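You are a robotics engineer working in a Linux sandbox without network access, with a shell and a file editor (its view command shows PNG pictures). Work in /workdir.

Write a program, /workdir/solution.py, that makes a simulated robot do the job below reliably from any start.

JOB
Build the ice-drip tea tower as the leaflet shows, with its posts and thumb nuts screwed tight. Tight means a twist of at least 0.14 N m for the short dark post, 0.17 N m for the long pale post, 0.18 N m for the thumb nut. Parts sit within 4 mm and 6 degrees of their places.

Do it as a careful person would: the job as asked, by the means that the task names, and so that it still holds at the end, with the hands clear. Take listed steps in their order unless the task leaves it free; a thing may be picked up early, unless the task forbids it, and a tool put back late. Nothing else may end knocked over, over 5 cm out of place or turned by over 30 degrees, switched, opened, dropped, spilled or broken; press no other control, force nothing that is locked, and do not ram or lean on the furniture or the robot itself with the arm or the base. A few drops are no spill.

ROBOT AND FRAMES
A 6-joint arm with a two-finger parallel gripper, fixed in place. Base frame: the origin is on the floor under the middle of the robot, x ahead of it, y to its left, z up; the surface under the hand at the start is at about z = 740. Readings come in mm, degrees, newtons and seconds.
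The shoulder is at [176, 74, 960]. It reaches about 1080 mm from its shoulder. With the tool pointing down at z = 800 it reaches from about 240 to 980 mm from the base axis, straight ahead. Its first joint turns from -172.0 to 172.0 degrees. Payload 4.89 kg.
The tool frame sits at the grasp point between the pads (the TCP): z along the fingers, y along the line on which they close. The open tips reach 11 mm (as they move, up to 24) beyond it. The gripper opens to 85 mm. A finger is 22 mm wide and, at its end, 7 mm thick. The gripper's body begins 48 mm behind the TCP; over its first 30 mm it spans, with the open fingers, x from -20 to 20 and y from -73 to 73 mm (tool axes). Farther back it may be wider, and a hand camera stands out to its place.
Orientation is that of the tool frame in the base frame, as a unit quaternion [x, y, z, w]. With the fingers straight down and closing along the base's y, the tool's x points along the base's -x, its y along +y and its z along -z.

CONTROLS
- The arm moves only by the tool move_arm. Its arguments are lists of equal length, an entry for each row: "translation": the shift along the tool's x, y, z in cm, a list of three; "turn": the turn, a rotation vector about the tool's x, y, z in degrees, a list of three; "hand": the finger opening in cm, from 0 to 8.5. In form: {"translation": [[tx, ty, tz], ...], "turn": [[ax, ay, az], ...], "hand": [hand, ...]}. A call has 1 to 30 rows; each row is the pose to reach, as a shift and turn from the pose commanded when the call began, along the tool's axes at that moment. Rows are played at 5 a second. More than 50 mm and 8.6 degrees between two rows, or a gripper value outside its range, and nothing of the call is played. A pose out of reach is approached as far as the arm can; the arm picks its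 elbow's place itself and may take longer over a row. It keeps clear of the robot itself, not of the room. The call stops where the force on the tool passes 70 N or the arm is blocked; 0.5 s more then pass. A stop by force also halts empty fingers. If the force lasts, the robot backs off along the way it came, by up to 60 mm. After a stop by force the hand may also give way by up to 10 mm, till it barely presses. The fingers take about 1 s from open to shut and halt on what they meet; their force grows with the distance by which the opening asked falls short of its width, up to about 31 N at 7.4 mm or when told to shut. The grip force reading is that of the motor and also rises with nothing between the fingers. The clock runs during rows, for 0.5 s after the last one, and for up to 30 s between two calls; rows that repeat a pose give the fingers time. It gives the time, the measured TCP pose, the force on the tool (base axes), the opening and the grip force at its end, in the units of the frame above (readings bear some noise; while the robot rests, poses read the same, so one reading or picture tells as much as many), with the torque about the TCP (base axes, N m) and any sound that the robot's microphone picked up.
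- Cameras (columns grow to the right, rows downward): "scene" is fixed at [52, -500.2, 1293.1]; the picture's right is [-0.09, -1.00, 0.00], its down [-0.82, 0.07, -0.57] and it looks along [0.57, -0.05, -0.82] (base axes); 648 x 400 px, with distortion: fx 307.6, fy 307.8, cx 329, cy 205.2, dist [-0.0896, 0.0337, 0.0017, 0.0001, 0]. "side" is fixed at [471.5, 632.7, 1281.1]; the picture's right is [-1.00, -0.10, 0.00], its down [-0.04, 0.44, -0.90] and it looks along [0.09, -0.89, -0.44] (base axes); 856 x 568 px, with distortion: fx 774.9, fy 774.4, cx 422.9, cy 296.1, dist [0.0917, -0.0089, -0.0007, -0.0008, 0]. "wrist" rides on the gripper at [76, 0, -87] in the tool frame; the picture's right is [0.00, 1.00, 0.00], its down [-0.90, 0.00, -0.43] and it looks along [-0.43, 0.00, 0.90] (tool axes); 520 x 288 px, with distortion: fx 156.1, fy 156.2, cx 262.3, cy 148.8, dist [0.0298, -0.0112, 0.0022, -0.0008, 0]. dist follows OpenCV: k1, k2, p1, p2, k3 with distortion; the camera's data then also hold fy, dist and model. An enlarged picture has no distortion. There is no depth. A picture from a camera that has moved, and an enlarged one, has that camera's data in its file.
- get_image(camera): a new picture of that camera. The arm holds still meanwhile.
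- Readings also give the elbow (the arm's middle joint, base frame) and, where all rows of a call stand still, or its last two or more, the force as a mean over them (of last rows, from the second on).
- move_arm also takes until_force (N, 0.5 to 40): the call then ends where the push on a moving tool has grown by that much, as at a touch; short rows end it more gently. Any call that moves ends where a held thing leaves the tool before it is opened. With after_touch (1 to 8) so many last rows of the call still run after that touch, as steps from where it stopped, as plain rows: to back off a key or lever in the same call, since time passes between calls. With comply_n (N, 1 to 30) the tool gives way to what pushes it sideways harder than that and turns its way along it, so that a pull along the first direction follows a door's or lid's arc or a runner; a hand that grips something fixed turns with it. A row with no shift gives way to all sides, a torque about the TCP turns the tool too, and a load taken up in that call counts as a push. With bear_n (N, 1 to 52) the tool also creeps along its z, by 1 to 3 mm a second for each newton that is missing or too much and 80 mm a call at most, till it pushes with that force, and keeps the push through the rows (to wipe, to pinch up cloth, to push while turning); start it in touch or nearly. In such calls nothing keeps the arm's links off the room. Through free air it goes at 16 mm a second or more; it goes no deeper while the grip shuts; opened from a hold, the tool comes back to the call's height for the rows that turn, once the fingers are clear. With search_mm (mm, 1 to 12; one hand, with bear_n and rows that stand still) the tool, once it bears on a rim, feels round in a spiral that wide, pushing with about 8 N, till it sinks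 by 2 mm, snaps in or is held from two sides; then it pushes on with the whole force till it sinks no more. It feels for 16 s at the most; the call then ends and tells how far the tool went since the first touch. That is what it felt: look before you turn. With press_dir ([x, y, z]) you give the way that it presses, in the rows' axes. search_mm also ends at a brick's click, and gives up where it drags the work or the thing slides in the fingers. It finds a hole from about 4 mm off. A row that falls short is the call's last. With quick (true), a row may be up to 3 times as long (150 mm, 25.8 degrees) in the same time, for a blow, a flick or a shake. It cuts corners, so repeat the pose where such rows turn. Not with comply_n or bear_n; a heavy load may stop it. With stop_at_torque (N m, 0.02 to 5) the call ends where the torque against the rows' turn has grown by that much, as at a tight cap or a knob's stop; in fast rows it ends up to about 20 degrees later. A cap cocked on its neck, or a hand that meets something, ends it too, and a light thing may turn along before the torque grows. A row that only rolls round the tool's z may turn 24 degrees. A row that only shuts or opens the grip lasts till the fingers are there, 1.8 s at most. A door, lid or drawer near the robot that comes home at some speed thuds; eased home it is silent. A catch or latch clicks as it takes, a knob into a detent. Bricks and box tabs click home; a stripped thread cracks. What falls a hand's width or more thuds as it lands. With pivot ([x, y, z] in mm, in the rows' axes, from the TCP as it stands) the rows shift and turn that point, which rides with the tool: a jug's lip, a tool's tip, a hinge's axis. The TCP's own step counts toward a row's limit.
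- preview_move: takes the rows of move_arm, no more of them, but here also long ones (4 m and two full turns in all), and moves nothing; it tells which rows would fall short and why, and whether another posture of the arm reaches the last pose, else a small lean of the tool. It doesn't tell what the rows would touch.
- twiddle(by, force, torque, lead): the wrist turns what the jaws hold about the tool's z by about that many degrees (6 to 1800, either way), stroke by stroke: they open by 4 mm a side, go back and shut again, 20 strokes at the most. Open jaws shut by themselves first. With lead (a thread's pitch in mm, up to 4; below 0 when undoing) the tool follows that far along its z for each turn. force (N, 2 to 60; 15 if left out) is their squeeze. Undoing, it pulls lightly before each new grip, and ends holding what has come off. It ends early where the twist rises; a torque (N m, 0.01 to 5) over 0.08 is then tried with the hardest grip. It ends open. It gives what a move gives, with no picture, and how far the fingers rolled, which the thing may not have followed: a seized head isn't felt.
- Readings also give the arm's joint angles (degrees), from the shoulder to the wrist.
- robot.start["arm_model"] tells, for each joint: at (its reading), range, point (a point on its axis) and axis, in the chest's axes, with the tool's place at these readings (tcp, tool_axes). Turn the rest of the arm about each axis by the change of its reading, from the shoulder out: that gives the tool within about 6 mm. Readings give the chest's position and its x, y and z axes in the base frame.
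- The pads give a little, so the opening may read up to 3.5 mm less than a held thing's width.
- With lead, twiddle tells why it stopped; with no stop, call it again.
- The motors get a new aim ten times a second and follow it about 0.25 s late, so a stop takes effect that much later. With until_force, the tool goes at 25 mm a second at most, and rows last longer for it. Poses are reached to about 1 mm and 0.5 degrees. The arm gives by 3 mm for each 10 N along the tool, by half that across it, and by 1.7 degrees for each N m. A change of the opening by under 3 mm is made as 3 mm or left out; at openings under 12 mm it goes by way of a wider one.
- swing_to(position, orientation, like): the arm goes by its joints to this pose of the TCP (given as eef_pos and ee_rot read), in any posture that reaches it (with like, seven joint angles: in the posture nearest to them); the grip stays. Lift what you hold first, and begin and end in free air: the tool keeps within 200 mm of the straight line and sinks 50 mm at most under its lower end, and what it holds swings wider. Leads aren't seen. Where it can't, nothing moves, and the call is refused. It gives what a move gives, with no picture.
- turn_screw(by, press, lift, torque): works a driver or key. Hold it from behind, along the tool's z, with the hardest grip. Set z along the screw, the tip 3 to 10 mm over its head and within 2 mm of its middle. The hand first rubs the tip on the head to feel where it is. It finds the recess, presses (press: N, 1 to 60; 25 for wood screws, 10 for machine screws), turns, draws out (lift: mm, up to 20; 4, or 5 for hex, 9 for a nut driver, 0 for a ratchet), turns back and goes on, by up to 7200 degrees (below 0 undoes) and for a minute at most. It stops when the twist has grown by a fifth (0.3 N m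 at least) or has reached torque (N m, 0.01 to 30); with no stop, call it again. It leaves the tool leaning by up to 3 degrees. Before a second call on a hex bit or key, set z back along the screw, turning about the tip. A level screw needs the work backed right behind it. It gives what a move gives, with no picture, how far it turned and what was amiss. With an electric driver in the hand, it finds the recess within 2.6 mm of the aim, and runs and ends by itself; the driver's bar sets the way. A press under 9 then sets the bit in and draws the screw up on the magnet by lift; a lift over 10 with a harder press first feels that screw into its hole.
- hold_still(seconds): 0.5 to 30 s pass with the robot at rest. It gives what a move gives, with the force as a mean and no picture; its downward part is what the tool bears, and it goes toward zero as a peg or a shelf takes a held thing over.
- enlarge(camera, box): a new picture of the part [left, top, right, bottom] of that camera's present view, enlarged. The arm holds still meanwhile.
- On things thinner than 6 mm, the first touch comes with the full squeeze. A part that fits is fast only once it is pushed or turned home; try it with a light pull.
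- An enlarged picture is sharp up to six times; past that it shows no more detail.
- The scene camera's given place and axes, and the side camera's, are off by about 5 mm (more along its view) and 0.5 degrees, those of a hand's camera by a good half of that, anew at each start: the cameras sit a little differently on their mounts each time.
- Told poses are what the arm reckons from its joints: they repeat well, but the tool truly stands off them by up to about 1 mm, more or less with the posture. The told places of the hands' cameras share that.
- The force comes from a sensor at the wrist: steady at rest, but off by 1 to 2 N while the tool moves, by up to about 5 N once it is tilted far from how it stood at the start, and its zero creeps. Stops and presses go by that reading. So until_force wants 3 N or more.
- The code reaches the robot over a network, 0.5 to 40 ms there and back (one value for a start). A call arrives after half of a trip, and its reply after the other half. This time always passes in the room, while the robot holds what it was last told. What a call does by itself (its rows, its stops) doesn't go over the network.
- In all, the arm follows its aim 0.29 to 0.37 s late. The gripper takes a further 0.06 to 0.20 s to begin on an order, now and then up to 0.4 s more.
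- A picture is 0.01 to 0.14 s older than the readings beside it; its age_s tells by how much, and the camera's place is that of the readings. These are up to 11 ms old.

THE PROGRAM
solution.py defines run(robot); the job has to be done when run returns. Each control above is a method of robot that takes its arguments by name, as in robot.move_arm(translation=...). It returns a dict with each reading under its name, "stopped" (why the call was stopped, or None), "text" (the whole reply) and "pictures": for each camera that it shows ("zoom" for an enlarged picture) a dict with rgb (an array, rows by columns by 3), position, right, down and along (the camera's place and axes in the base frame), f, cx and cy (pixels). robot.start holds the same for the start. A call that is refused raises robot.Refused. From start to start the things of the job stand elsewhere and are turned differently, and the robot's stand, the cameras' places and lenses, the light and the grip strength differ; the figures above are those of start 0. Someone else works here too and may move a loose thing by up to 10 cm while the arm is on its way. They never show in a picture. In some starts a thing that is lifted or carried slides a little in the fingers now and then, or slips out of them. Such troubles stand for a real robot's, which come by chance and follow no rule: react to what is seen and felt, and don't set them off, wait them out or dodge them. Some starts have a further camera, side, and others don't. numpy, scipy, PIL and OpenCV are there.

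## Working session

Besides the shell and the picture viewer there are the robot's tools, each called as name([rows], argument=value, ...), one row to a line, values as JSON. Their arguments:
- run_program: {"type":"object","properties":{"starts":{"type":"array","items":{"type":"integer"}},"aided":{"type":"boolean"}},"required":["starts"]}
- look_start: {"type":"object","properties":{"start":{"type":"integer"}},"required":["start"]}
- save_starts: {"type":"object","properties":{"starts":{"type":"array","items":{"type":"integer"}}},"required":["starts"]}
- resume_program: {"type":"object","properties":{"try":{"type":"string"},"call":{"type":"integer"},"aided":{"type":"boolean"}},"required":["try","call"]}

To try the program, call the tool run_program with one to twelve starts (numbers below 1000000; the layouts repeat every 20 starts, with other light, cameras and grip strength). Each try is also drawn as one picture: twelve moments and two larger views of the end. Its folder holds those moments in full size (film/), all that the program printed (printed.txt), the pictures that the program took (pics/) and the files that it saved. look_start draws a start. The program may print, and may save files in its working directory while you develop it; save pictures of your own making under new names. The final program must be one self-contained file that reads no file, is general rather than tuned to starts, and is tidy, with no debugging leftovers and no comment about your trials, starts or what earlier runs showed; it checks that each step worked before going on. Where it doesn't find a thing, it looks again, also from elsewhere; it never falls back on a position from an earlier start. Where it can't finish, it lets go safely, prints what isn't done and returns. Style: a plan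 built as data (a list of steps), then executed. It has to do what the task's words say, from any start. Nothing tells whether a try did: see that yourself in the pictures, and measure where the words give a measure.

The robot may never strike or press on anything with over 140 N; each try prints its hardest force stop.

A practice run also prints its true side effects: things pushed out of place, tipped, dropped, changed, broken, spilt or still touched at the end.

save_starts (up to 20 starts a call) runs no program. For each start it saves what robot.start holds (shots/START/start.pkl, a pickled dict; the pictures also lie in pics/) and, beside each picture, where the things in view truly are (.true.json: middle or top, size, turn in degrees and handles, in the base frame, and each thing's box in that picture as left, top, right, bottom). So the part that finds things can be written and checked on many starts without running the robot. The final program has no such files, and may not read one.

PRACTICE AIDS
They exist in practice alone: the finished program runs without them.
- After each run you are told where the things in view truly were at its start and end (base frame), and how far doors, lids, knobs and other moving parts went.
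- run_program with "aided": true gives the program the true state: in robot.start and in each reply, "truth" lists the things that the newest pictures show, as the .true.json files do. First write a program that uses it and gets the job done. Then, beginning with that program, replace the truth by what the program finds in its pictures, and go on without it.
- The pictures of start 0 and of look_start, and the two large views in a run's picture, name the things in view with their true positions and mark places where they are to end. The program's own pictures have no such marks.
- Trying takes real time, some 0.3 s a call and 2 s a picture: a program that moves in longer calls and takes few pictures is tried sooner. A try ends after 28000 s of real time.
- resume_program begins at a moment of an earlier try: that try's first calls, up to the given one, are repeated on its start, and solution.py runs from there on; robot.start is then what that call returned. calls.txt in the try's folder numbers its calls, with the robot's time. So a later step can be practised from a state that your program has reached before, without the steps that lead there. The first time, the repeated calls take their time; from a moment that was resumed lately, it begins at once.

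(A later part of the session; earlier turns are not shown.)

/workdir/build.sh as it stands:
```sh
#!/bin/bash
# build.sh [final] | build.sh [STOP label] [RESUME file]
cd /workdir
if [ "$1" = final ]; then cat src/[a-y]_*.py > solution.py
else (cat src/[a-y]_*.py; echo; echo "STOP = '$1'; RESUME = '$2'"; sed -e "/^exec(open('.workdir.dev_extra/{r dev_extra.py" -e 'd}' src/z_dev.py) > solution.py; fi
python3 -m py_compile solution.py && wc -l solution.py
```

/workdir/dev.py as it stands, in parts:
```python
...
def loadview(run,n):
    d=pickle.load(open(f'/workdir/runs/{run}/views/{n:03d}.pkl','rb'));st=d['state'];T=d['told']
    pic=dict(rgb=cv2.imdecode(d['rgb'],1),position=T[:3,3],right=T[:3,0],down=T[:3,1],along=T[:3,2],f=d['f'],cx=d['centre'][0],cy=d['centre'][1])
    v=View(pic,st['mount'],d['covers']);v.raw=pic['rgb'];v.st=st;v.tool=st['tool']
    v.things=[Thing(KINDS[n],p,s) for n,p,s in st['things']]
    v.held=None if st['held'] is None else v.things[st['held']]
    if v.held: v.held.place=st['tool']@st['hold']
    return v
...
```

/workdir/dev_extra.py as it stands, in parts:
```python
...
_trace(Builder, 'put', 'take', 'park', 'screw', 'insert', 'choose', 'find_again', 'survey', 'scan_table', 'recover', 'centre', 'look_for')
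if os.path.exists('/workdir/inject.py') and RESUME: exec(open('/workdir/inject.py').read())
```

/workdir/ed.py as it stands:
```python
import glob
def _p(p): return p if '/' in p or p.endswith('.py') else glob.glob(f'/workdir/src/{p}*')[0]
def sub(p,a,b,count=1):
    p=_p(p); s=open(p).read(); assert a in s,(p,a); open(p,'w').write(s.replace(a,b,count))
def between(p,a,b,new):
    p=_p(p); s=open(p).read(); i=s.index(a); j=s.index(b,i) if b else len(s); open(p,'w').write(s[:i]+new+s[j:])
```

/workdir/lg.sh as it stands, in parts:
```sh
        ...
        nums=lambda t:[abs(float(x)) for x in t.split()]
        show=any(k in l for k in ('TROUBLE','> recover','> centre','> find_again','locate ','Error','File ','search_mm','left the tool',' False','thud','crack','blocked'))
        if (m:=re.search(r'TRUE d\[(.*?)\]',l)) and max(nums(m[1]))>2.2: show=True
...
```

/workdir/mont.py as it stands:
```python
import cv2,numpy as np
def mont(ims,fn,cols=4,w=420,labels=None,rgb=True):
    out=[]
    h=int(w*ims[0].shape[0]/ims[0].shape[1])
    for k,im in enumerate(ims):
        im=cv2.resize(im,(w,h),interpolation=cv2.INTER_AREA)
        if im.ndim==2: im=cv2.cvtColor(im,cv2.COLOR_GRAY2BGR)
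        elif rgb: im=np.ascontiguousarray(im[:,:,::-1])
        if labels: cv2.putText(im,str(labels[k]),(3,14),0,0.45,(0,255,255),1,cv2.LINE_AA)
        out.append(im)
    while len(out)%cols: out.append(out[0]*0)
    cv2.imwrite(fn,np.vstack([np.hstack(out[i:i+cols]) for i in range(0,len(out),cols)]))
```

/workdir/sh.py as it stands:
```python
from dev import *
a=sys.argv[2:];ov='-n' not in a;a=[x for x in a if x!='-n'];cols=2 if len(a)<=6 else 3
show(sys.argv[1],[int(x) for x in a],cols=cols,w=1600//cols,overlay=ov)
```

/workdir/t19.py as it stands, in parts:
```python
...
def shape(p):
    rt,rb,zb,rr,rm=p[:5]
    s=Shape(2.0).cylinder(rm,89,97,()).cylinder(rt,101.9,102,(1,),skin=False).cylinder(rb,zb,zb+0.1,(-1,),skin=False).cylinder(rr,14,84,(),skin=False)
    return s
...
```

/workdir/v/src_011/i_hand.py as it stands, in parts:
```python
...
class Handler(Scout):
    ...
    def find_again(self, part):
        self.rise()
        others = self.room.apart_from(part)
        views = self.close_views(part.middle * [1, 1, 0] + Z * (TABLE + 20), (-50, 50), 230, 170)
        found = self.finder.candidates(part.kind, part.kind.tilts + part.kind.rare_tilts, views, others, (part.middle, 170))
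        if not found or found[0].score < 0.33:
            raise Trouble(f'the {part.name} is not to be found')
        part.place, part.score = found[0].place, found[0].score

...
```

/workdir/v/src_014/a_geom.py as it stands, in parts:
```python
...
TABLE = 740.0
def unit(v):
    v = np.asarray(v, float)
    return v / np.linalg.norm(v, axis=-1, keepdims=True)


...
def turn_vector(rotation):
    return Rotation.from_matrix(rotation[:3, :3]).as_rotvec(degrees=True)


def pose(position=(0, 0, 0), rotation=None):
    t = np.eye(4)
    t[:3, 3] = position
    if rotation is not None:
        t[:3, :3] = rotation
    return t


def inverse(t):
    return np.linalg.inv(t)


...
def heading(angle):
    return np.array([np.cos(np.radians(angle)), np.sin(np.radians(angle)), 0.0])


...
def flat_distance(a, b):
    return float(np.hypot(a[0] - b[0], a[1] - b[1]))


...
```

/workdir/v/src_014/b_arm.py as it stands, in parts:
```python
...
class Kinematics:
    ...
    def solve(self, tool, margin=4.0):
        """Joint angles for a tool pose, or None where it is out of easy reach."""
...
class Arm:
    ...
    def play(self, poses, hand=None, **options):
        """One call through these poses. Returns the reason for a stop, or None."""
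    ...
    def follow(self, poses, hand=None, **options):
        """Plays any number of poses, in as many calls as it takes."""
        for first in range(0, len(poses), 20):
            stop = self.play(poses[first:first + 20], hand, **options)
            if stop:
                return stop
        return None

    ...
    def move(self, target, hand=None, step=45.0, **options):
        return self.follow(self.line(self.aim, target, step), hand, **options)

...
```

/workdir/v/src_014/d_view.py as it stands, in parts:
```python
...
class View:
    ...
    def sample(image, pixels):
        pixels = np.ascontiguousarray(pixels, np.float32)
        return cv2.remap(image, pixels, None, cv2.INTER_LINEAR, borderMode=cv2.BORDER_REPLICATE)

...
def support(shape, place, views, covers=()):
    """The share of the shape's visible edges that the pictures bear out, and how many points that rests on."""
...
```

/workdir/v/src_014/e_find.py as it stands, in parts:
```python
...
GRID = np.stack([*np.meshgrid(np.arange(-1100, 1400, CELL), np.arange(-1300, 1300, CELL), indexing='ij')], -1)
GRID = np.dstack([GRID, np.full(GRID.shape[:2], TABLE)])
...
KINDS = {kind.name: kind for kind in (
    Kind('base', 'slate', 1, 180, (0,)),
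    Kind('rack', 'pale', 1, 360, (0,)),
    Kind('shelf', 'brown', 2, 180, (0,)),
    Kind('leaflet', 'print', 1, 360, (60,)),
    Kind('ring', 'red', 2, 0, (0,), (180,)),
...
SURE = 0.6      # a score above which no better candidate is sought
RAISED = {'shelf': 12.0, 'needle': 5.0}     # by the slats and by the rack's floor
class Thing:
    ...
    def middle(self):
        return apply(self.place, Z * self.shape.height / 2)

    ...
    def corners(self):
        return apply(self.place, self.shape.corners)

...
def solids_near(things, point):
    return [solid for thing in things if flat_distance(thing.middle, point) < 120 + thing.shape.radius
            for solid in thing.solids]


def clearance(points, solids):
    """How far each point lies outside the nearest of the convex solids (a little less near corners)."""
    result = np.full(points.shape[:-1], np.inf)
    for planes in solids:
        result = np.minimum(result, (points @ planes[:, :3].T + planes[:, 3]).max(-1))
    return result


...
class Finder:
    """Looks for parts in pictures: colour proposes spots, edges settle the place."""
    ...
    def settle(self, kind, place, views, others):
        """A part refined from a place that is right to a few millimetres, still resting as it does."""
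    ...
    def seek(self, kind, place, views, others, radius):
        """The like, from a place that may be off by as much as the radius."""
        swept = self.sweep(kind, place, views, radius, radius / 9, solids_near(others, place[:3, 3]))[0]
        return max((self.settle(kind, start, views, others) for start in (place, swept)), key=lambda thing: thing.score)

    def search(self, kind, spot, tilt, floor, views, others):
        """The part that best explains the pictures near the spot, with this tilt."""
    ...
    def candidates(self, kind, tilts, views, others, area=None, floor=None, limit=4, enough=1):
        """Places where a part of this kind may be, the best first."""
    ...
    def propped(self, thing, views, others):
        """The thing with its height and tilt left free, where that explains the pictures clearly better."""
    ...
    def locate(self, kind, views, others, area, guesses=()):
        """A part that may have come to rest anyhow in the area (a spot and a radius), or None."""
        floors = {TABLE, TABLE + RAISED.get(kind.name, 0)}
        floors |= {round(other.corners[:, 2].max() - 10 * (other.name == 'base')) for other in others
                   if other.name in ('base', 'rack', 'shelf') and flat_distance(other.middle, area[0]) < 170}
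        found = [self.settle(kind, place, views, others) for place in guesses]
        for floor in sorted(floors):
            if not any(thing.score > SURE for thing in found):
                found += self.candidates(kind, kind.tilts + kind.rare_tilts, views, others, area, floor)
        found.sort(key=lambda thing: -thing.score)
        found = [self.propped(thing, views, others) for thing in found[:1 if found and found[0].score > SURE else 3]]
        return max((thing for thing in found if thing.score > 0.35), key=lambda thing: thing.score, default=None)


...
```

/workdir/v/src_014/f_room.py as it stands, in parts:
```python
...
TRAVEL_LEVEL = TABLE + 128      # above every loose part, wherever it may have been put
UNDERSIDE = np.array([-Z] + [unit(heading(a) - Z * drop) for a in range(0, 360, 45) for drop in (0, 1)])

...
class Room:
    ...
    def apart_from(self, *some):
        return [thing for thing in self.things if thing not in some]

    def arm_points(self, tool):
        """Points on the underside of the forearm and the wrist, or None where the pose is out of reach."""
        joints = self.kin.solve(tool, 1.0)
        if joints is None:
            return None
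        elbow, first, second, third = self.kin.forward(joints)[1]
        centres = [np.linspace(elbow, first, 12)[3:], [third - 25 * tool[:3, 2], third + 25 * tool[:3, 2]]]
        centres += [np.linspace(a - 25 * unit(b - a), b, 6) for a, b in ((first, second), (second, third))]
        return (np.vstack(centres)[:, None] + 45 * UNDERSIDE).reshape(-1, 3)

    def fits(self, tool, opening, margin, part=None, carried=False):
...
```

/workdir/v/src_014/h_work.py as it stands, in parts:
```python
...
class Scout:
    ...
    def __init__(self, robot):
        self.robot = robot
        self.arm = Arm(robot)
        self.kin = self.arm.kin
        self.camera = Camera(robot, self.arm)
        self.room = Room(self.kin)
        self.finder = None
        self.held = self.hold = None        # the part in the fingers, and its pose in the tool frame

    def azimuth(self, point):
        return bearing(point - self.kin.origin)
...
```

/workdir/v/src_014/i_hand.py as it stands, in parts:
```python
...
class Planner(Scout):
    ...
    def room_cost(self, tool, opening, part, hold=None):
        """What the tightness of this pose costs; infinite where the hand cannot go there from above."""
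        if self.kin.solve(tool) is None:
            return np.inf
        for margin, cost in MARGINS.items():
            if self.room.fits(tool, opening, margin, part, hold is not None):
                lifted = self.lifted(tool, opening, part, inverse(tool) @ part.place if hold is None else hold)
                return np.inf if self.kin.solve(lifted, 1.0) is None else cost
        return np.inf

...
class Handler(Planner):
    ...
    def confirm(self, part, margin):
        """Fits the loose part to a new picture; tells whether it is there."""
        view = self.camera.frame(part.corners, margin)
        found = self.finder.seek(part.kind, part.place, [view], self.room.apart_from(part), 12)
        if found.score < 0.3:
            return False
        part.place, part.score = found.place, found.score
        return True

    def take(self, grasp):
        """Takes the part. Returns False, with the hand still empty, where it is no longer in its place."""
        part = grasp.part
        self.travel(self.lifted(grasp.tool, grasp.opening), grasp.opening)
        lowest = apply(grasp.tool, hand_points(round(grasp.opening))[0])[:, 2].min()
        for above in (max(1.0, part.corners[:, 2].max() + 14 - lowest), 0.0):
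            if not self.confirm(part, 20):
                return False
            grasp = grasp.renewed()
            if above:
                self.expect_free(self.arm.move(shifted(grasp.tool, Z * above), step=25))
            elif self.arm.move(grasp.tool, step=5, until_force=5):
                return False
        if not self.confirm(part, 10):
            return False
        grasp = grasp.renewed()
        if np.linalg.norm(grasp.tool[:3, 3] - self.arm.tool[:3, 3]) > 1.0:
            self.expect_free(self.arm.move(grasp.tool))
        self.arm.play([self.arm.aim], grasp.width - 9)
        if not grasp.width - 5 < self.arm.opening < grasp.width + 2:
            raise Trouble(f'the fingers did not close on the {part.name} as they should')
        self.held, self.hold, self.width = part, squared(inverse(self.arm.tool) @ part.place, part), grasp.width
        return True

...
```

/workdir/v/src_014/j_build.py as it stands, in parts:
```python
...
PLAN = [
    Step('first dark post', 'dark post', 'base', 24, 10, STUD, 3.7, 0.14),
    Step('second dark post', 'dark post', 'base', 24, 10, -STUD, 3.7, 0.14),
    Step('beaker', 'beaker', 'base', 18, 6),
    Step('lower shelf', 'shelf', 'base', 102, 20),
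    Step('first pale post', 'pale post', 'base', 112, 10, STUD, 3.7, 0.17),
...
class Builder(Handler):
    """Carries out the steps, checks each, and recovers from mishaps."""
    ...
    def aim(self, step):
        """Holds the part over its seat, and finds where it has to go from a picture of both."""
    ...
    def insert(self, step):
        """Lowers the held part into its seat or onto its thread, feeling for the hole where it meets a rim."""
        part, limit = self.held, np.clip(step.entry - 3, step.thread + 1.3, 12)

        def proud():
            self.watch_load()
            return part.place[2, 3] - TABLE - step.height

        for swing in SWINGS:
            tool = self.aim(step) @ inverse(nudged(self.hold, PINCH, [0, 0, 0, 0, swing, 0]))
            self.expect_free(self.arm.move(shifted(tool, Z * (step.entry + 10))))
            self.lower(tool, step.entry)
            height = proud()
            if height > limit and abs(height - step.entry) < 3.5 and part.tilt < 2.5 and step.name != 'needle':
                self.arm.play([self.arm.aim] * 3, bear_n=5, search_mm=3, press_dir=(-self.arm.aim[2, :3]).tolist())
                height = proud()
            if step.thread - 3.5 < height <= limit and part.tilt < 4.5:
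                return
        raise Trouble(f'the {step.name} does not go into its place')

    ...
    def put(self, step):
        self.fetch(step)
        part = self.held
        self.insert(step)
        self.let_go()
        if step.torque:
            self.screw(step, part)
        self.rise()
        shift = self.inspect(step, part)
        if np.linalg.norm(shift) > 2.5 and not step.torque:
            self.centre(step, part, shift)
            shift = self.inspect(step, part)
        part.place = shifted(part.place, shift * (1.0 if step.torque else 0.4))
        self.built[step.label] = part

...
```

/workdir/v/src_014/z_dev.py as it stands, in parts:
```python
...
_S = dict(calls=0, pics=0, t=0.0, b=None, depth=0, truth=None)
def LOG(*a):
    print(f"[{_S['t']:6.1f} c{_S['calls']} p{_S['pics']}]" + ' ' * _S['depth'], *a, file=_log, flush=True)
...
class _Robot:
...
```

View /workdir/v/a.png

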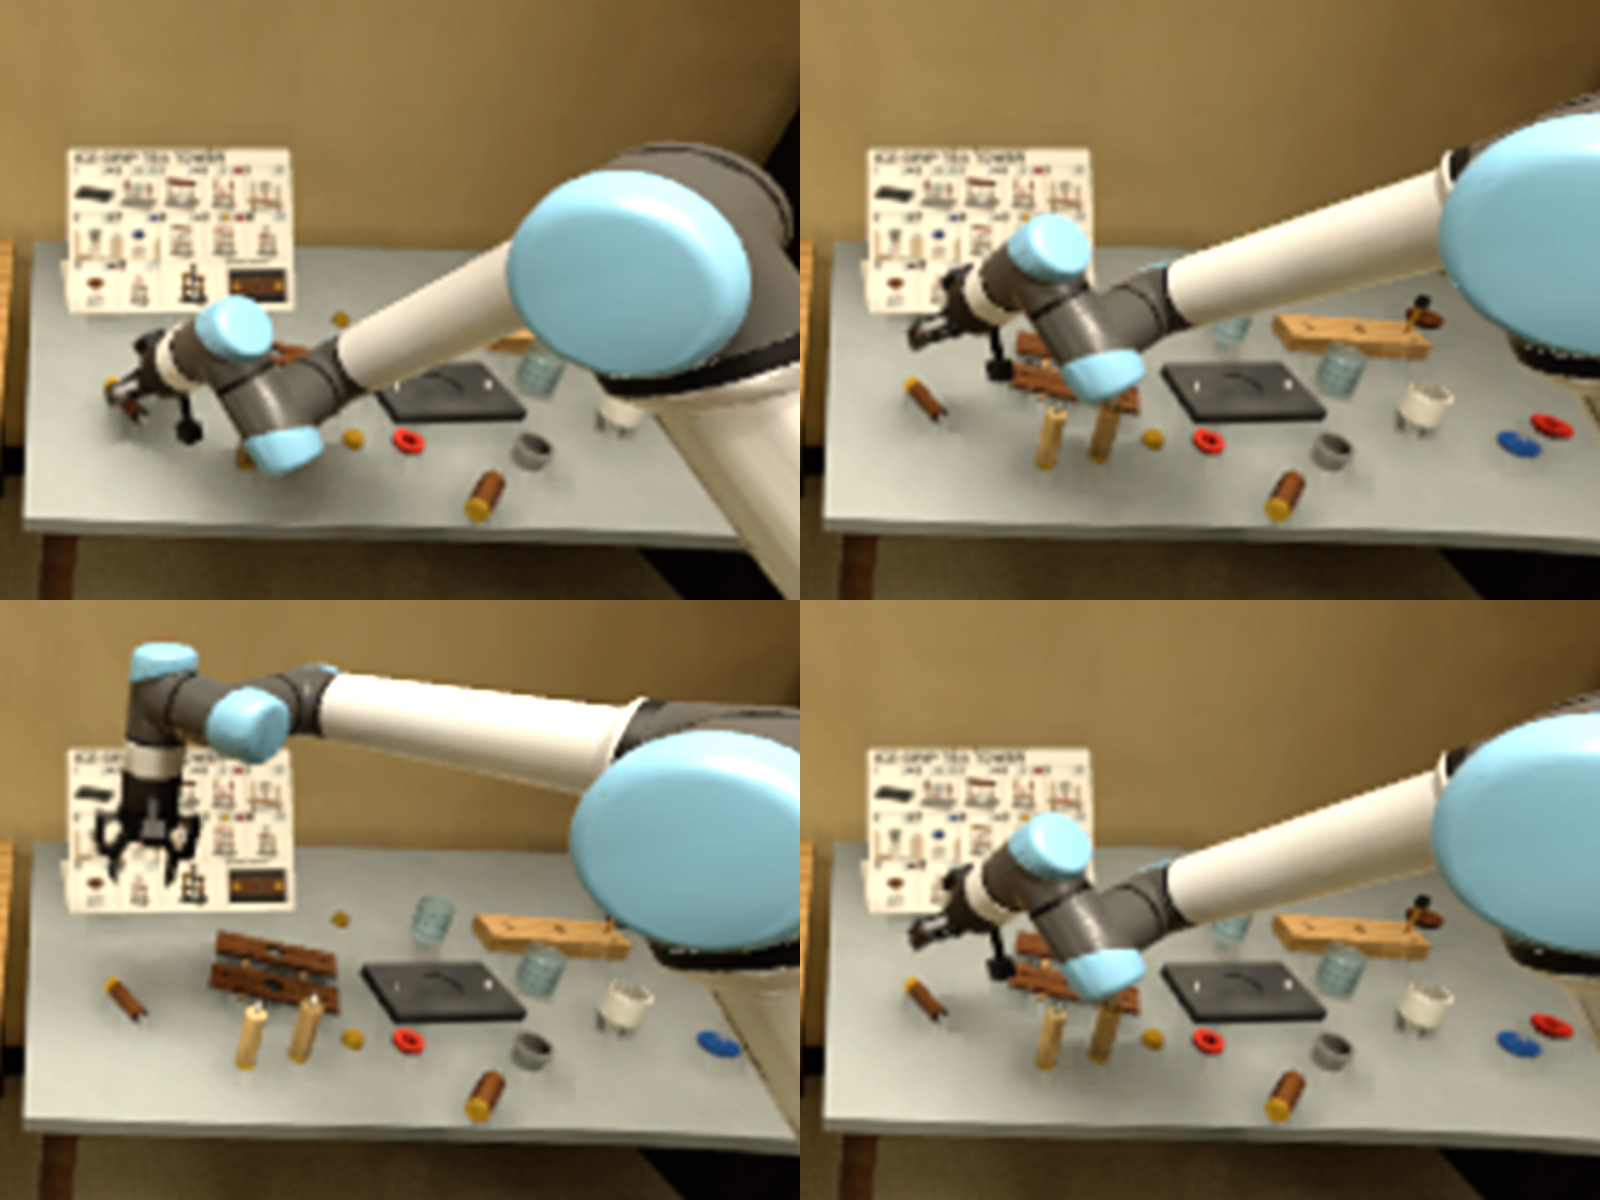

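```bash
cd /workdir && for p in "44 c214" "47 c92" "49 c64" "42 c225"; do set -- $p; echo == $p; grep -B5 -A8 " $2 .*search_mm" runs/014_start$1/log.txt | sed "s/{'bear_n.*\]}/SEARCH/; s/ | .*fingers rolled/ rolled/" | cut -c1-200; done; python3 sh.py 014_start48 30 31 32 33
```

```text
== 44 c214
[ 494.1 c208 p69]  > insert first pale post
[ 497.2 c210 p70]     track view70 change [ 0.1 -0.1 -0.2] [0.5 0.2] sup 0.80 z143.8 tilt0.6 
[ 497.2 c210 p70]     tower (view70) True base moved [0.1 0. ] -0.06 TRUE d[ 0.8 -0.4  0.5] tilt0
[ 500.4 c212 p70]     . move 19 hand 16.0 {'until_force': 4} stopped in row 8: TOUCH  [ 368.1 -356.2  946.5] F [ 0.8  1.  -0.9] op 25.0 18.3 
[ 500.4 c213 p71]     track view71 change [ 0. -0.  0.] [-0.1  0. ] sup 0.82 z121.0 tilt0.3 
[ 518.3 c214 p71]     . move 3 hand 16.0 SEARCH  [-1.2, 2.7, -0.7] [ 366.8 -353.5  940.6] F [0.1 3.1 2.7] op 25.0 18.3 
[ 518.3 c215 p72]     track view72 change [-0.2  0.1 -0.7] [-0.4  0.6] sup 0.80 z115.8 tilt1.0 
[ 520.3 c216 p72]    . move 1 hand 27.0    [ 366.7 -353.3  940.6] F [ 1.2  0.9 -0.5] op 27.3 0.1 
[ 521.4 c217 p72]    . move 1 hand 37.0    [ 366.7 -353.3  940.6] F [ 1.1  0.8 -0.4] op 37.1 0.1 
[ 521.4 c217 p72]  > screw first pale post <pale post [ 366.4 -353.1  912.3] tilt1 s0.82>
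[ 521.4 c218 p73]     member (view73) pale post 0.83 on base [ 78.7  -2.3 116.2] tilt0.0 
[ 590.8 c221 p73]     . twiddle {'by': 1800, 'force': 20, 'torque': 0.2465, 'lead': 1.25} t: 590.8 rolled: 880.0 | strokes: 6
[ 628.5 c223 p73]     . twiddle {'by': 1800, 'force': 20, 'torque': 0.2465, 'lead': 1.25} t: 628.5 rolled: 232.0 | strokes: 4 | stopped: the twist at the wrist rose to the torque asked for
[ 638.4 c229 p75]    tower (view74,view75) True base moved [-3.2  2.8] -1.17 TRUE d[ 1.  -0.2  0.5] tilt0
== 47 c92
[ 123.8 c85 p32]  > insert first dark post
[ 129.5 c88 p33]     track view33 change [ 0.1 -0.1  0. ] [-0.1  0.1] sup 0.77 z56.0 tilt0.1 TRUE d[ 0.2 -0.6  0.5] tilt0
[ 129.5 c88 p33]     tower (view33) True base moved [-0.  -0.1] -0.03 TRUE d[ 0.6 -0.1  0.5] tilt0
[ 132.6 c90 p33]     . move 20 hand 16.0 {'until_force': 4} stopped in row 8: TOUCH  [ 363.4 -332.8  842.9] F [-0.4  0.2 -0.2] op 24.8 31.6 
[ 132.6 c91 p34]     track view34 change [-0.1 -0.1 -0. ] [-0.2 -0. ] sup 0.75 z33.1 tilt0.0 TRUE d[ 1.  -0.5  0.4] tilt0
[ 137.9 c92 p34]     . move 3 hand 16.0 SEARCH stopped in row 3: it sank and bears again, or is held from two sides [-0.3, 0.3, 0.0] [ 362.6 -332.8  837.9] F [-0.8 -0.5  0.3] op 24.8 31.6 
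[ 137.9 c93 p35]     track view35 change [ 0.   0.3 -0.2] [0.1 0.4] sup 0.75 z28.3 tilt0.1 TRUE d[0.5 0.4 0.2] tilt0
[ 139.3 c94 p35]    . move 1 hand 27.0    [ 362.6 -332.8  837.9] F [-0.4  0.1  0.1] op 26.9 0.1 
[ 140.5 c95 p35]    . move 1 hand 37.0    [ 362.6 -332.8  837.9] F [-0.1 -0.1  0.5] op 36.8 0.0 
[ 140.5 c95 p35]  > screw first dark post <dark post [ 362.5 -332.4  816.8] tilt0 s0.85>
[ 140.5 c96 p36]     member (view36) dark post 0.83 on base [75.1  0.3 28.4] tilt0.0 TRUE d[0.5 0.3 0.1] tilt0
[ 209.0 c99 p36]     . twiddle {'by': 1800, 'force': 20, 'torque': 0.203, 'lead': 1.25} t: 209.0 rolled: 880.0 | strokes: 6
[ 245.4 c101 p36]     . twiddle {'by': 1800, 'force': 20, 'torque': 0.203, 'lead': 1.25} t: 245.4 rolled: 189.0 | strokes: 4 | stopped: the twist at the wrist rose to the torque asked for
[ 254.2 c107 p38]    tower (view37,view38) True base moved [-0.4 -0. ] 0.21 TRUE d[ 0.1 -0.   0.5] tilt0
== 49 c64
[  85.0 c58 p23]  > insert first dark post
[  87.6 c60 p24]     track view24 change [-0.2  0.2 -0.2] [-0.3  0.1] sup 0.73 z55.3 tilt0.6 TRUE d[-0.5 -0.7  0.2] tilt1
[  87.6 c60 p24]     tower (view24) True base moved [-0.4  0.3] -0.13 TRUE d[-1.  -1.   0.5] tilt0
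[  90.8 c62 p24]     . move 20 hand 16.0 {'until_force': 4} stopped in row 9: TOUCH  [ 675.1 -224.   841.9] F [ 0.  -0.2 -0.4] op 24.8 22.6 
[  90.8 c63 p25]     track view25 change [-0.4  0.2 -0.3] [0.  0.1] sup 0.77 z33.0 tilt0.1 TRUE d[-1.3 -0.3  0.5] tilt0
[  96.6 c64 p25]     . move 3 hand 16.0 SEARCH stopped in row 3: it sank and bears again, or is held from two sides [-0.2, 0.0, 0.0] [ 674.7 -223.9  837.2] F [1.2 0.  0.7] op 24.8 22.2 
[  96.6 c65 p26]     track view26 change [0.2 0.1 0.1] [0.2 0.2] sup 0.79 z28.2 tilt0.1 TRUE d[-0.9 -0.6  0.3] tilt0
[  98.2 c66 p26]    . move 1 hand 27.0    [ 674.7 -223.8  837.2] F [-0.2 -0.1  0.9] op 27.2 0.1 
[  99.4 c67 p26]    . move 1 hand 37.0    [ 674.7 -223.8  837.2] F [0.1 0.2 0.8] op 37.2 0.0 
[  99.4 c67 p26]  > screw first dark post <dark post [ 674.9 -223.4  816.7] tilt0 s0.78>
[  99.4 c68 p27]     member (view27) dark post 0.83 on base [75.4 -0.2 28.2] tilt0.0 TRUE d[-0.9 -0.6  0.3] tilt0
[ 180.1 c71 p27]     . twiddle {'by': 1800, 'force': 20, 'torque': 0.203, 'lead': 1.25} t: 180.1 rolled: 1076.0 | strokes: 8 | stopped: the twist at the wrist rose to the torque asked for
[ 191.3 c77 p29]    tower (view28,view29) True base moved [0.5 0.5] 0.06 TRUE d[-0.5 -0.5  0.5] tilt0
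[ 191.3 c77 p29]    member (view28,view29) dark post 0.62 on base [75.1 -0.1 24. ] tilt0.0 TRUE d[-1.1 -0.9  0.5] tilt0
== 42 c225
[ 587.1 c219 p74]  > insert second pale post
[ 589.9 c221 p75]     track view75 change [ 0.1 -0.1  0.1] [-0.3  0.1] sup 0.79 z143.6 tilt0.1 TRUE d[ 1.2 -0.4  0.9] tilt0
[ 589.9 c221 p75]     tower (view75) True base moved [-0.1 -0. ] -0.01 TRUE d[ 0.4 -1.4  0.5] tilt0
[ 593.1 c223 p75]     . move 20 hand 16.0 {'until_force': 4} stopped in row 9: TOUCH  [ 485.2 -463.8  948.1] F [-0.1 -0.3  0.7] op 24.7 25.6 
[ 593.1 c224 p76]     track view76 change [-0.1 -0.  -0.1] [-0.1 -0.1] sup 0.82 z122.3 tilt0.1 TRUE d[ 0.1 -0.4  0.2] tilt0
[ 597.6 c225 p76]     . move 3 hand 16.0 SEARCH stopped in row 3: it sank and bears again, or is held from two sides [-0.1, -1.9, -6.3] [ 485.1 -465.6  941.7] F [-0.2  0.2  0.3] op 24.7 25.0 
[ 597.6 c226 p77]     track view77 change [ 0.1 -0.2 -0.1] [0.1 0.2] sup 0.80 z116.0 tilt0.0 TRUE d[ 0.4 -0.5  0.5] tilt0
[ 599.0 c227 p77]    . move 1 hand 27.0    [ 485.  -465.6  941.7] F [0.1 0.3 0.9] op 27.1 0.0 
[ 600.2 c228 p77]    . move 1 hand 37.0    [ 485.  -465.6  941.7] F [0.  0.2 0.6] op 37.2 0.0 
[ 600.2 c228 p77]  > screw second pale post <pale post [ 484.6 -465.5  912.5] tilt0 s0.83>
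[ 600.2 c229 p78]     member (view78) pale post 0.85 on base [-75.3   1.5 116. ] tilt0.0 TRUE d[ 0.4 -0.5  0.5] tilt0
[ 667.3 c232 p78]     . twiddle {'by': 1800, 'force': 20, 'torque': 0.2465, 'lead': 1.25} t: 667.3 rolled: 880.0 | strokes: 6
[ 703.0 c234 p78]     . twiddle {'by': 1800, 'force': 20, 'torque': 0.2465, 'lead': 1.25} t: 703.0 rolled: 209.0 | strokes: 4 | stopped: the twist at the wrist rose to the torque asked for
[ 713.2 c240 p80]    tower (view79,view80) True base moved [ 0.3 -0.6] 0.43 TRUE d[ 0.  -0.8  0.5] tilt0
```

View /workdir/v/a.png

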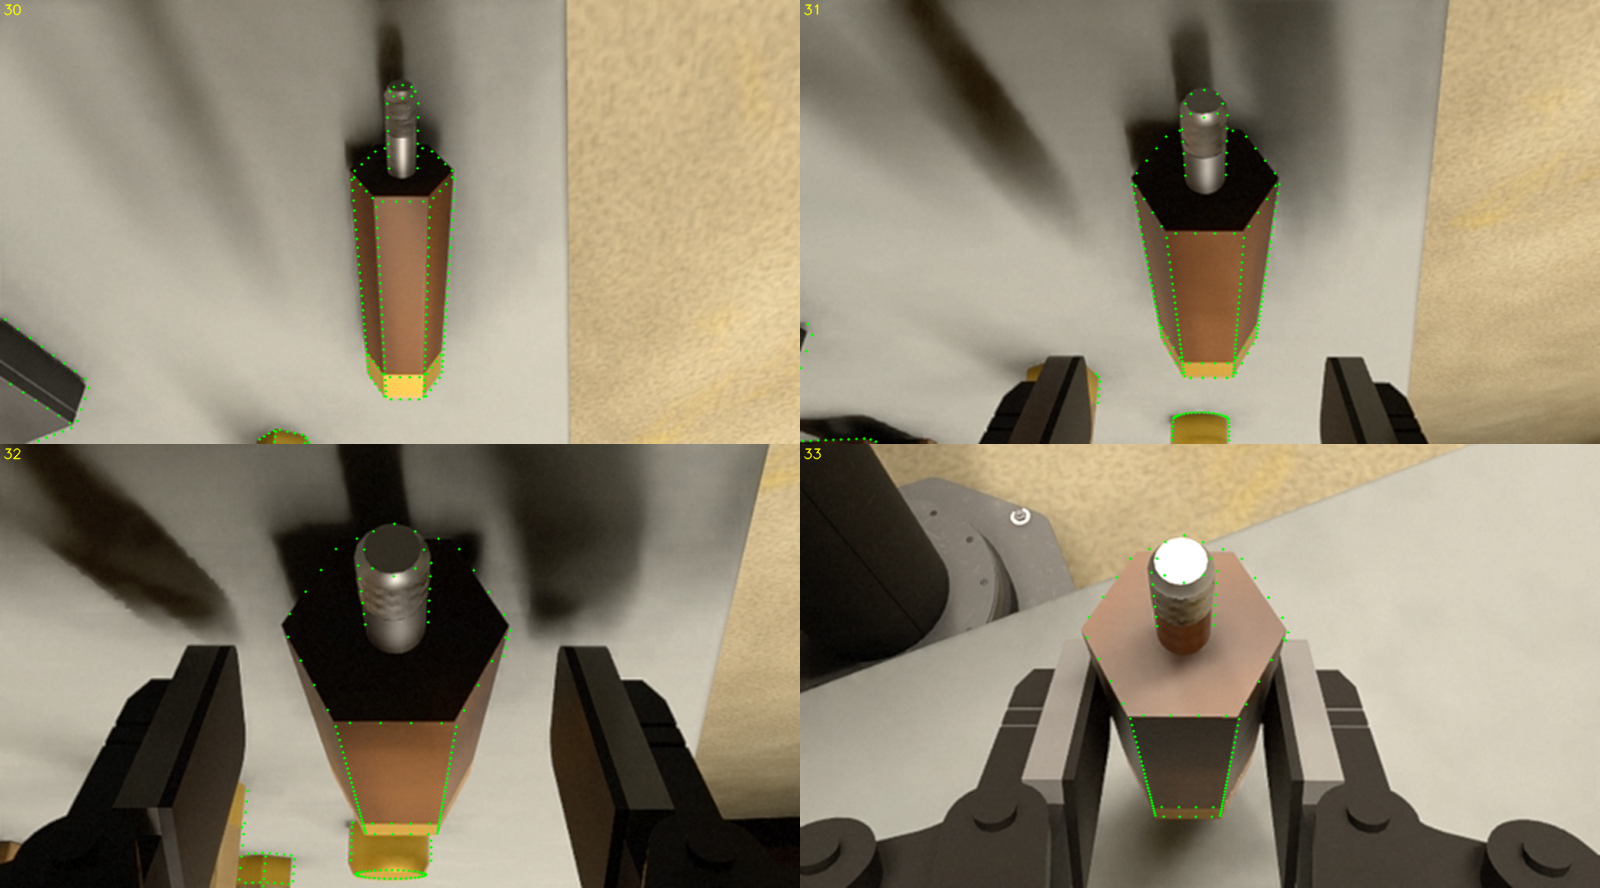

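```bash
cd /workdir && python3 - <<'E'
from ed import *
sub('f_room','''        centres = [np.linspace(elbow, first, 12)[3:], [third - 25 * tool[:3, 2], third + 25 * tool[:3, 2]]]
        centres += [np.linspace(a - 25 * unit(b - a), b, 6) for a, b in ((first, second), (second, third))]
        return (np.vstack(centres)[:, None] + 45 * UNDERSIDE).reshape(-1, 3)
''','''        forearm = [np.linspace(elbow, first, 14)[3:], first - 25 * unit(second - first)]
        wrist = [np.linspace(a - 25 * unit(b - a), b, 6) for a, b in ((first, second), (second, third))]
        wrist += [third - 25 * tool[:3, 2], third + 25 * tool[:3, 2]]
        return np.vstack([(np.vstack(centres)[:, None] + radius * UNDERSIDE).reshape(-1, 3)
                          for centres, radius in ((forearm, 62), (wrist, 50))])
''')
sub('f_room','''UNDERSIDE = np.array([-Z] + [unit(heading(a) - Z * drop) for a in range(0, 360, 45) for drop in (0, 1)])''',
'''UNDERSIDE = np.array([-Z] + [unit(heading(a + 50 * drop) - Z * drop) for a in range(0, 360, 36) for drop in (0, 0.6, 1.7)])''')
sub('h_work','''        self.held = self.hold = None        # the part in the fingers, and its pose in the tool frame
''','''        self.held = self.hold = None        # the part in the fingers, and its pose in the tool frame
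        self.snags = []                     # hand poses at which something was in the way
''')
sub('h_work','''        if stop:
            raise Trouble''','''        if stop:
            self.snags.append(self.arm.tool)
            raise Trouble''')
sub('i_hand','''        if self.kin.solve(tool) is None:
            return np.inf
        for margin''','''        if self.kin.solve(tool) is None:
            return np.inf
        snags = [inverse(snag) @ tool for snag in self.snags]
        risk = 150 * sum(np.linalg.norm(off[:3, 3]) < 30 and np.linalg.norm(turn_vector(off)) < 10 for off in snags)
        for margin''')
sub('i_hand','''is None else cost
''','''is None else cost + risk
''')
sub('i_hand','''        found = self.finder.seek(part.kind, part.place, [view], self.room.apart_from(part), 12)
        if found.score < 0.3:
            return False
''','''        others = self.room.apart_from(part)
        found = self.finder.seek(part.kind, part.place, [view], others, 12)
        share, count = support(part.shape, found.place, [view], solids_near(others, part.middle))
        if found.score < 0.3 and (share < 0.55 or count < 30):
            return False
''')
sub('i_hand','''            elif self.arm.move(grasp.tool, step=5, until_force=5):
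                return False
''','''            elif self.arm.move(grasp.tool, step=5, until_force=5) or self.arm.tool[2, 3] > grasp.tool[2, 3] + 4:
                self.snags.append(self.arm.tool)
                return False
''')
sub('i_hand','''Returns False, with the hand still empty, where it is no longer in its place."""''','''Returns False, with the hand still empty, where it is gone or something is in the way."""''')
sub('j_build','''            if height > limit and abs(height - step.entry) < 3.5 and part.tilt < 2.5 and step.name != 'needle':
                self.arm.play([self.arm.aim] * 3, bear_n=5, search_mm=3, press_dir=(-self.arm.aim[2, :3]).tolist())
                height = proud()
''','''            for search in ({}, {'search_mm': 3}):
                if height > limit and abs(height - step.entry) < 3.5 and part.tilt < 2.5 and step.name != 'needle':
                    self.arm.play([self.arm.aim] * 6, bear_n=5, press_dir=(-self.arm.aim[2, :3]).tolist(), **search)
                    height = proud()
''')
sub('j_build','''> 2.5 and not step.torque:''','''> 2.5 and not step.torque and step.name != 'needle':''')
sub('e_find','''        floors = {TABLE, TABLE + RAISED.get(kind.name, 0)}
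        floors |= {round(other.corners[:, 2].max() - 10 * (other.name == 'base')) for other in others
                   if other.name in ('base', 'rack', 'shelf') and flat_distance(other.middle, area[0]) < 170}
        found = [self.settle(kind, place, views, others) for place in guesses]
        for floor in sorted(floors):
            if not any(thing.score > SURE for thing in found):
                found += self.candidates(kind, kind.tilts + kind.rare_tilts, views, others, area, floor)
        found.sort(key=lambda thing: -thing.score)
        found = [self.propped(thing, views, others) for thing in found[:1 if found and found[0].score > SURE else 3]]
        return max((thing for thing in found if thing.score > 0.35), key=lambda thing: thing.score, default=None)
''','''        floors = [(level, None) for level in sorted({TABLE, TABLE + RAISED.get(kind.name, 0)})]
        floors += [(other.corners[:, 2].max() - 10 * (other.name == 'base'), other) for other in others
                   if other.name in ('base', 'rack', 'shelf') and flat_distance(other.middle, area[0]) < 100 + area[1]]
        found = [self.settle(kind, place, views, others) for place in guesses]
        for floor, under in floors:
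            if not any(thing.score > SURE for thing in found):
                things = self.candidates(kind, kind.tilts + kind.rare_tilts, views, others, area, floor)
                found += [thing for thing in things
                          if under is None or clearance(np.append(thing.middle[:2], floor - 1), under.solids) < 0]

        def merit(thing):
            return thing.score - 0.06 * (thing.tilt > 150)

        found.sort(key=merit, reverse=True)
        found = [self.propped(thing, views, others) for thing in found[:1 if found and found[0].score > SURE else 3]]
        return max((thing for thing in found if merit(thing) > 0.35), key=merit, default=None)
''')
E
grep -B6 -A3 "left the tool" runs/011_start39/log.txt | cut -c1-220; cat t9.py; cat > t28.py <<'E'
from dev import *
vs=[loadview('014_start42',n) for n in (20,21)];v=vs[-1]
F=Finder(v.st['grey'],np.ones(GRID.shape[:2],bool))
t=F.locate(KINDS['ice funnel'],vs,v.things,(np.array([354,-824,786.]),100),[pose([354,-824,740])]);print(t.middle,t.tilt,t.score)
E
python3 t28.py
```

```text
[ 832.5 c324 p117]     . move 4 hand 74.0 {'until_force': 5}   [ 698.2 -162.1  772.3] F [-0.5 -0.1 -0.1] op 73.9 0.1 
[ 832.5 c325 p118]     confirm view118 True <shelf [ 699.  -162.5  757. ] tilt0 s0.78> moved [0.25 0.3  0.  ] -0.0
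[ 834.7 c327 p118]     . move 1 hand 45.0    [ 698.3 -162.1  772.7] F [-0.5 -0.1  0.3] op 53.9 31.0 
[ 834.7 c328 p119]     track view119 fit-hold [ 0.04 -0.21  0.14] 0.1 change [0. 0. 0.] 0.0 support 0.79 TRUE d[-0.6 -0.   0. ] tilt0 own tilt0.3
[ 836.0 c329 p119]  < take True 
[ 836.0 c329 p119]  > insert upper shelf <grasp shelf yaw37 lean0 skew0 open74 along0>
[ 837.3 c330 p119]     . move 20 hand 45.0  stopped in row 4: the held thing left the tool  [ 686.1 -181.3  904.9] F [-0.1 -0.4 -0.4] op 44.7 0.0 
[ 837.3 c330 p119] Traceback (most recent call last):
  File "solution.py", line 1744, in run
    try: _run(_Robot(robot))
--
    ~~~~~~~~~~~^^^^^^^^^^^^^^^^^^^^^^^^^^^^^^^^^^^^^^
  File "solution.py", line 1112, in travel
    self.expect_free(self.arm.follow(poses + [target], opening))
    ~~~~~~~~~~~~~~~~^^^^^^^^^^^^^^^^^^^^^^^^^^^^^^^^^^^^^^^^^^^^
  File "solution.py", line 1116, in expect_free
    raise Trouble(f'the arm was stopped ({stop})')
<run_path>.Trouble: the arm was stopped (stopped in row 4: the held thing left the tool; the commanded pose is now the measured one)

from t10 import *
for f in sys.argv[1:]:
    b=load(f)
    b.built['base']=b.room.named('base')[0];out=[];t0=time.time()
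    for step in PLAN:
        loose=[p for p in b.room.named(step.name) if p not in b.built.values()]
        if not loose: out.append(step.name+' missing');break
        o='';b.part=None
        for i in range(4):
            try: gr,pl=b.choose(step)
            except Trouble: o+=' NOWAY';part=loose[0];break
            part=gr.part
            to=b.seat_of(step) if pl is None else pl
            o+=f' {"D" if pl is None else "L" if pl[2,2]<.9 else "P"}{gr.lean},{gr.skew:.0f}'+(f',a{gr.along}' if gr.along else '')+f'/{gr.cost:.0f}/{b.placing(part,gr.hold,to,gr.width)[1]//10*10:.0f}'
            if pl is None:break
            part.place=pl
        part.place=b.seat_of(step);b.built[step.label]=part
        o=o.replace(' D0,0/0/0','')
        if step.torque:
            # twiddle sweep
            g=GRIPS[step.name];worst=-99
            for yaw in range(0,360,20):
                tool=pose(part.place[:3,3]+Z*(g.station+tip_reach(g.width)-g.depth),hand_axes(yaw))
                pts=apply(tool,np.vstack(hand_points(40)))
                worst=max(worst,-min(clearance(pts,t.solids).min() for t in b.room.apart_from(part) if t not in b.built.values()))
            if worst>-15: o+=f' SWEEP{-worst:.0f}'
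        if o: out.append(step.name[:6]+o)
    print(f[-7:],round(time.time()-t0),' | '.join(out),flush=True)
[ 354.43 -824.36  786.  ] 0.0 0.4200154823242214
```

```bash
cd /workdir && cat t10.py; python3 - <<'E'
s=open('t10.py').read()
s+='''
_load=load
def load(f):
    S=sorted(glob.glob(f+'/state_*.pkl'),key=lambda p:int(p.split('_')[-1][:-4]))
    if not S: return _load(f)
    class R: pass
    r=R();r.start=pickle.load(open(f+'/start.pkl','rb'));b=Builder(r);st=pickle.load(open(S[0],'rb'))
    b.room.things+=[Thing(KINDS[n],p,s) for n,p,s in st['things']]
    b.finder=Finder(st['grey'],np.unpackbits(st['cells'])[:GRID[...,0].size].reshape(GRID.shape[:2])>0)
    return b
'''
open('t10.py','w').write(s)
E
(python3 t9.py runs/014_* runs/013_start5[267] > v/p1.txt 2>&1 &) ; python3 t9.py runs/005_start[06] runs/006_start{21,23,25,30,31,39} > v/p2.txt 2>&1; sleep 45; cat v/p1.txt v/p2.txt
```

```text
from dev import *
class R: pass
def load(f):
    d=pickle.load(open(f+'/data.pkl','rb'));r=R();r.start=d['start'];b=Builder(r)
    sv=[View(x['pic'],np.eye(4)) for x in d['shots'] if x['tag']=='survey']
    g=commonest_chroma(np.vstack([v.rgb for v in sv]));b.finder=Finder(g,table_top(sum(table_votes(v,g) for v in sv)))
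    b.room.things+=[Thing(KINDS[n],p,s) for n,p,s in pickle.load(open(f+'/things.pkl','rb'))]
    return b
def why(b,g):
    if b.kin.solve(g.tool) is None: return 'ik'
    pads,body=(apply(g.tool,p) for p in hand_points(round(g.width+12)))
    o=[]
    for t in b.room.things:
        if t is g.part:
            if needed_rise(body,[t],2,2)>0:o.append('self')
        else:
            if needed_rise(body,[t],2.5,6)>0:o.append('b:'+t.name)
            if needed_rise(pads,[t],2.5,.5)>0:o.append('p:'+t.name)
    if len(o)>10:o=['table']
    if b.room.arm_rise(g.tool,b.room.things)>0:o.append('arm')
    if b.kin.solve(b.lifted(g.tool,g.width+12,g.part,g.hold)) is None:o.append('liftik')
    return ','.join(o) or 'OK'
if __name__=='__main__':
  for f,n in (('21','dark post'),('25','dark post'),('35','leaf funnel'),('32','shelf'),('32','ice funnel'),('36','ice funnel'),('37','leaf funnel'),('39','nut')):
    b=load('runs/006_start'+f)
    for p in b.room.named(n):
        az=b.azimuth(p.middle)
        print(f,n,'r',round(flat_distance(p.middle,b.kin.origin)),'axis rel',round(wrap(bearing(p.place[:3,2 if n!='shelf' else 0])-az)),[(round(wrap(g.yaw-az)),g.lean,round(g.skew),why(b,g)) for c,g in b.grasps(p,58)][:14 if n!='nut' else 3])
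start42 8 dark p P-36,54/0/0 | dark p P24,66/0/0 | ring D0,0/0/10 | ring D12,12/35/0 | ice fu NOWAY | needle D0,1/0/0
start44 7 dark p P12,78,a-12/12/10 | dark p P-45,45/0/0 | ring D0,0/0/10 | shelf D0,0,a20/0/0
start47 9 dark p P-36,54/0/0 | dark p P36,54/0/0 | ring D0,0/0/10 | nut P-12,12/0/0 | ring D-12,12/0/0 | lid D12,12/0/0 | needle D0,1/0/0
start48 2 dark p P-45,45/0/0 | dark p P36,54/0/0 | shelf D0,0,a20/0/0 | needle D0,1/0/0
start49 18 dark p P-36,54,a-12/35/10 | dark p L0,90/0/0 P36,54/0/0 | ring D0,0/0/10 | shelf D-12,12/0/0 | nut P-12,12/12/0 | needle D0,1/0/0
start53 8 dark p P12,78/12/10 | dark p P36,54/0/0 | ring D0,0/0/10 | basket D12,12/0/0 | shelf D-12,12/0/0 | nut D0,0/12/0 | needle D0,1/0/0
start54 7 dark p P24,66/0/10 | dark p P-36,54/0/0 | ring D0,0/0/10 | shelf D-12,12/0/0 | nut D0,0/35/0 | lid D12,12/0/0 | needle D0,1/0/0
start55 10 dark p L-12,102/0/0 P36,54/0/0 | dark p P-36,54/0/0 | ring D0,0/0/10 | leaf f D-24,33,a12/12/30 | plate D12,12/0/0 | shelf D-12,12,a20/0/0 | nut P-12,12/0/0 | ice fu D12,12/0/0 | needle D0,1/0/0
start52 3 dark p P-36,54/0/0 | dark p P-36,54,a-12/12/10 | shelf D-24,24,a-20/0/0 | ice fu L-12,102/0/0 D36,54/0/0 | needle D12,12/0/0
start56 13 dark p P-36,54/12/0 | dark p P36,54/0/0 | ring D0,0/0/10 | nut D0,0/90/0 | ice fu L12,102/0/0 D36,54/0/0
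start57 13 dark p P24,66/0/10 | dark p L-24,114,a12/0/0 P36,54/0/0 | ring D0,0/0/10 | leaf f L0,90/0/0 P36,54/0/0 | shelf D-12,12,a-20/0/0
_start0 8 dark p L0,90/0/0 P-36,54/12/0 | dark p P36,54,a-12/0/0 | ring D0,0/0/10 | shelf D-12,12,a20/0/0 | nut D0,0/12/0 | ice fu D12,12/0/0
_start6 6 dark p P-45,45,a12/12/0 | dark p P36,54/0/0 | ring D0,0/0/10 | shelf D-12,12,a20/0/0 | ice fu D24,24/0/0 | lid D12,12/0/0
start21 5 dark p P-36,54/12/0 | dark p P12,78,a-12/12/10 | ring P12,12/0/0 | basket D12,12/0/0 | shelf D-12,12/0/0 | lid P24,24/0/0
start23 1 dark p P-36,54/0/0 | dark p P-45,45/0/0 | beaker missing
start25 10 dark p L0,90,a-12/0/0 P36,54/0/0 | dark p L-24,114,a-12/12/0 P36,54/0/0 | ring D-12,12/0/30
start30 7 dark p P-45,45/0/0 | dark p P36,54/0/0 | ring D-12,12/0/30 | lid D12,12/0/0
start31 4 dark p L0,90/0/0 P36,54/0/0 | dark p L0,90,a-12/12/0 P36,54/0/0 | nut D0,0/12/0
start39 12 dark p P36,54/0/0 | dark p P-36,54/0/0 | ring D0,0/0/10 | shelf D-12,12/0/0 | nut P-12,12/0/0
```

```bash
cd /workdir && cat > inject.py <<'E'
# practice only: let go of the carried part in a few steps, to exercise the recovery
import re as _re, random as _random
_m = _re.search(r'start(\d+)', os.getcwd()); _seed = int(_m[1]) if _m else os.getpid()
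_rng = _random.Random(_seed)
_todo = set(_rng.sample([s.label for s in PLAN], 4)) if _seed not in (39, 54) else set()
LOG('inject', os.getcwd(), _todo)
_co = Builder.carry_out
def co(self, step):
    _S['step'] = step.label; return _co(self, step)
Builder.carry_out = co
_ga = _Robot.__getattr__
def ga(self, name):
    f = _ga(self, name)
    if name != 'move_arm': return f
    def call(**k):
        b = _S['b']; n = len(k['hand'])
        if _S.get('step') in _todo and b.held is not None and n >= 7 and len(k) == 3:
            _todo.discard(_S['step']); i = _rng.randrange(1, max(2, n - 5)); h = k['hand'][0]
            LOG('!! INJECT row', i, 'of', n)
            r = f(translation=k['translation'][:i + 3], turn=k['turn'][:i + 3], hand=[h] * i + [min(8.5, h + 2.4)] * 3)
            f(translation=[[0, 0, 0]], turn=[[0, 0, 0]], hand=[min(8.5, h + 2.4)])
            r = dict(f(translation=[[0, 0, 0]], turn=[[0, 0, 0]], hand=[h])); r['stopped'] = 'the held thing left the tool'
            LOG('!! INJECT at', np.array(r['eef_pos']), r.get('sound'))
            return r
        return f(**k)
    return call
_Robot.__getattr__ = ga
E
sed -i "s/if os.path.exists('\/workdir\/inject.py') and RESUME: exec/if os.path.exists('\/workdir\/inject.on'): exec/" dev_extra.py && touch inject.on && sed -i "s/'TROUBLE',/'TROUBLE','INJECT',/" lg.sh && ./build.sh
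```

```text
2023 solution.py
```

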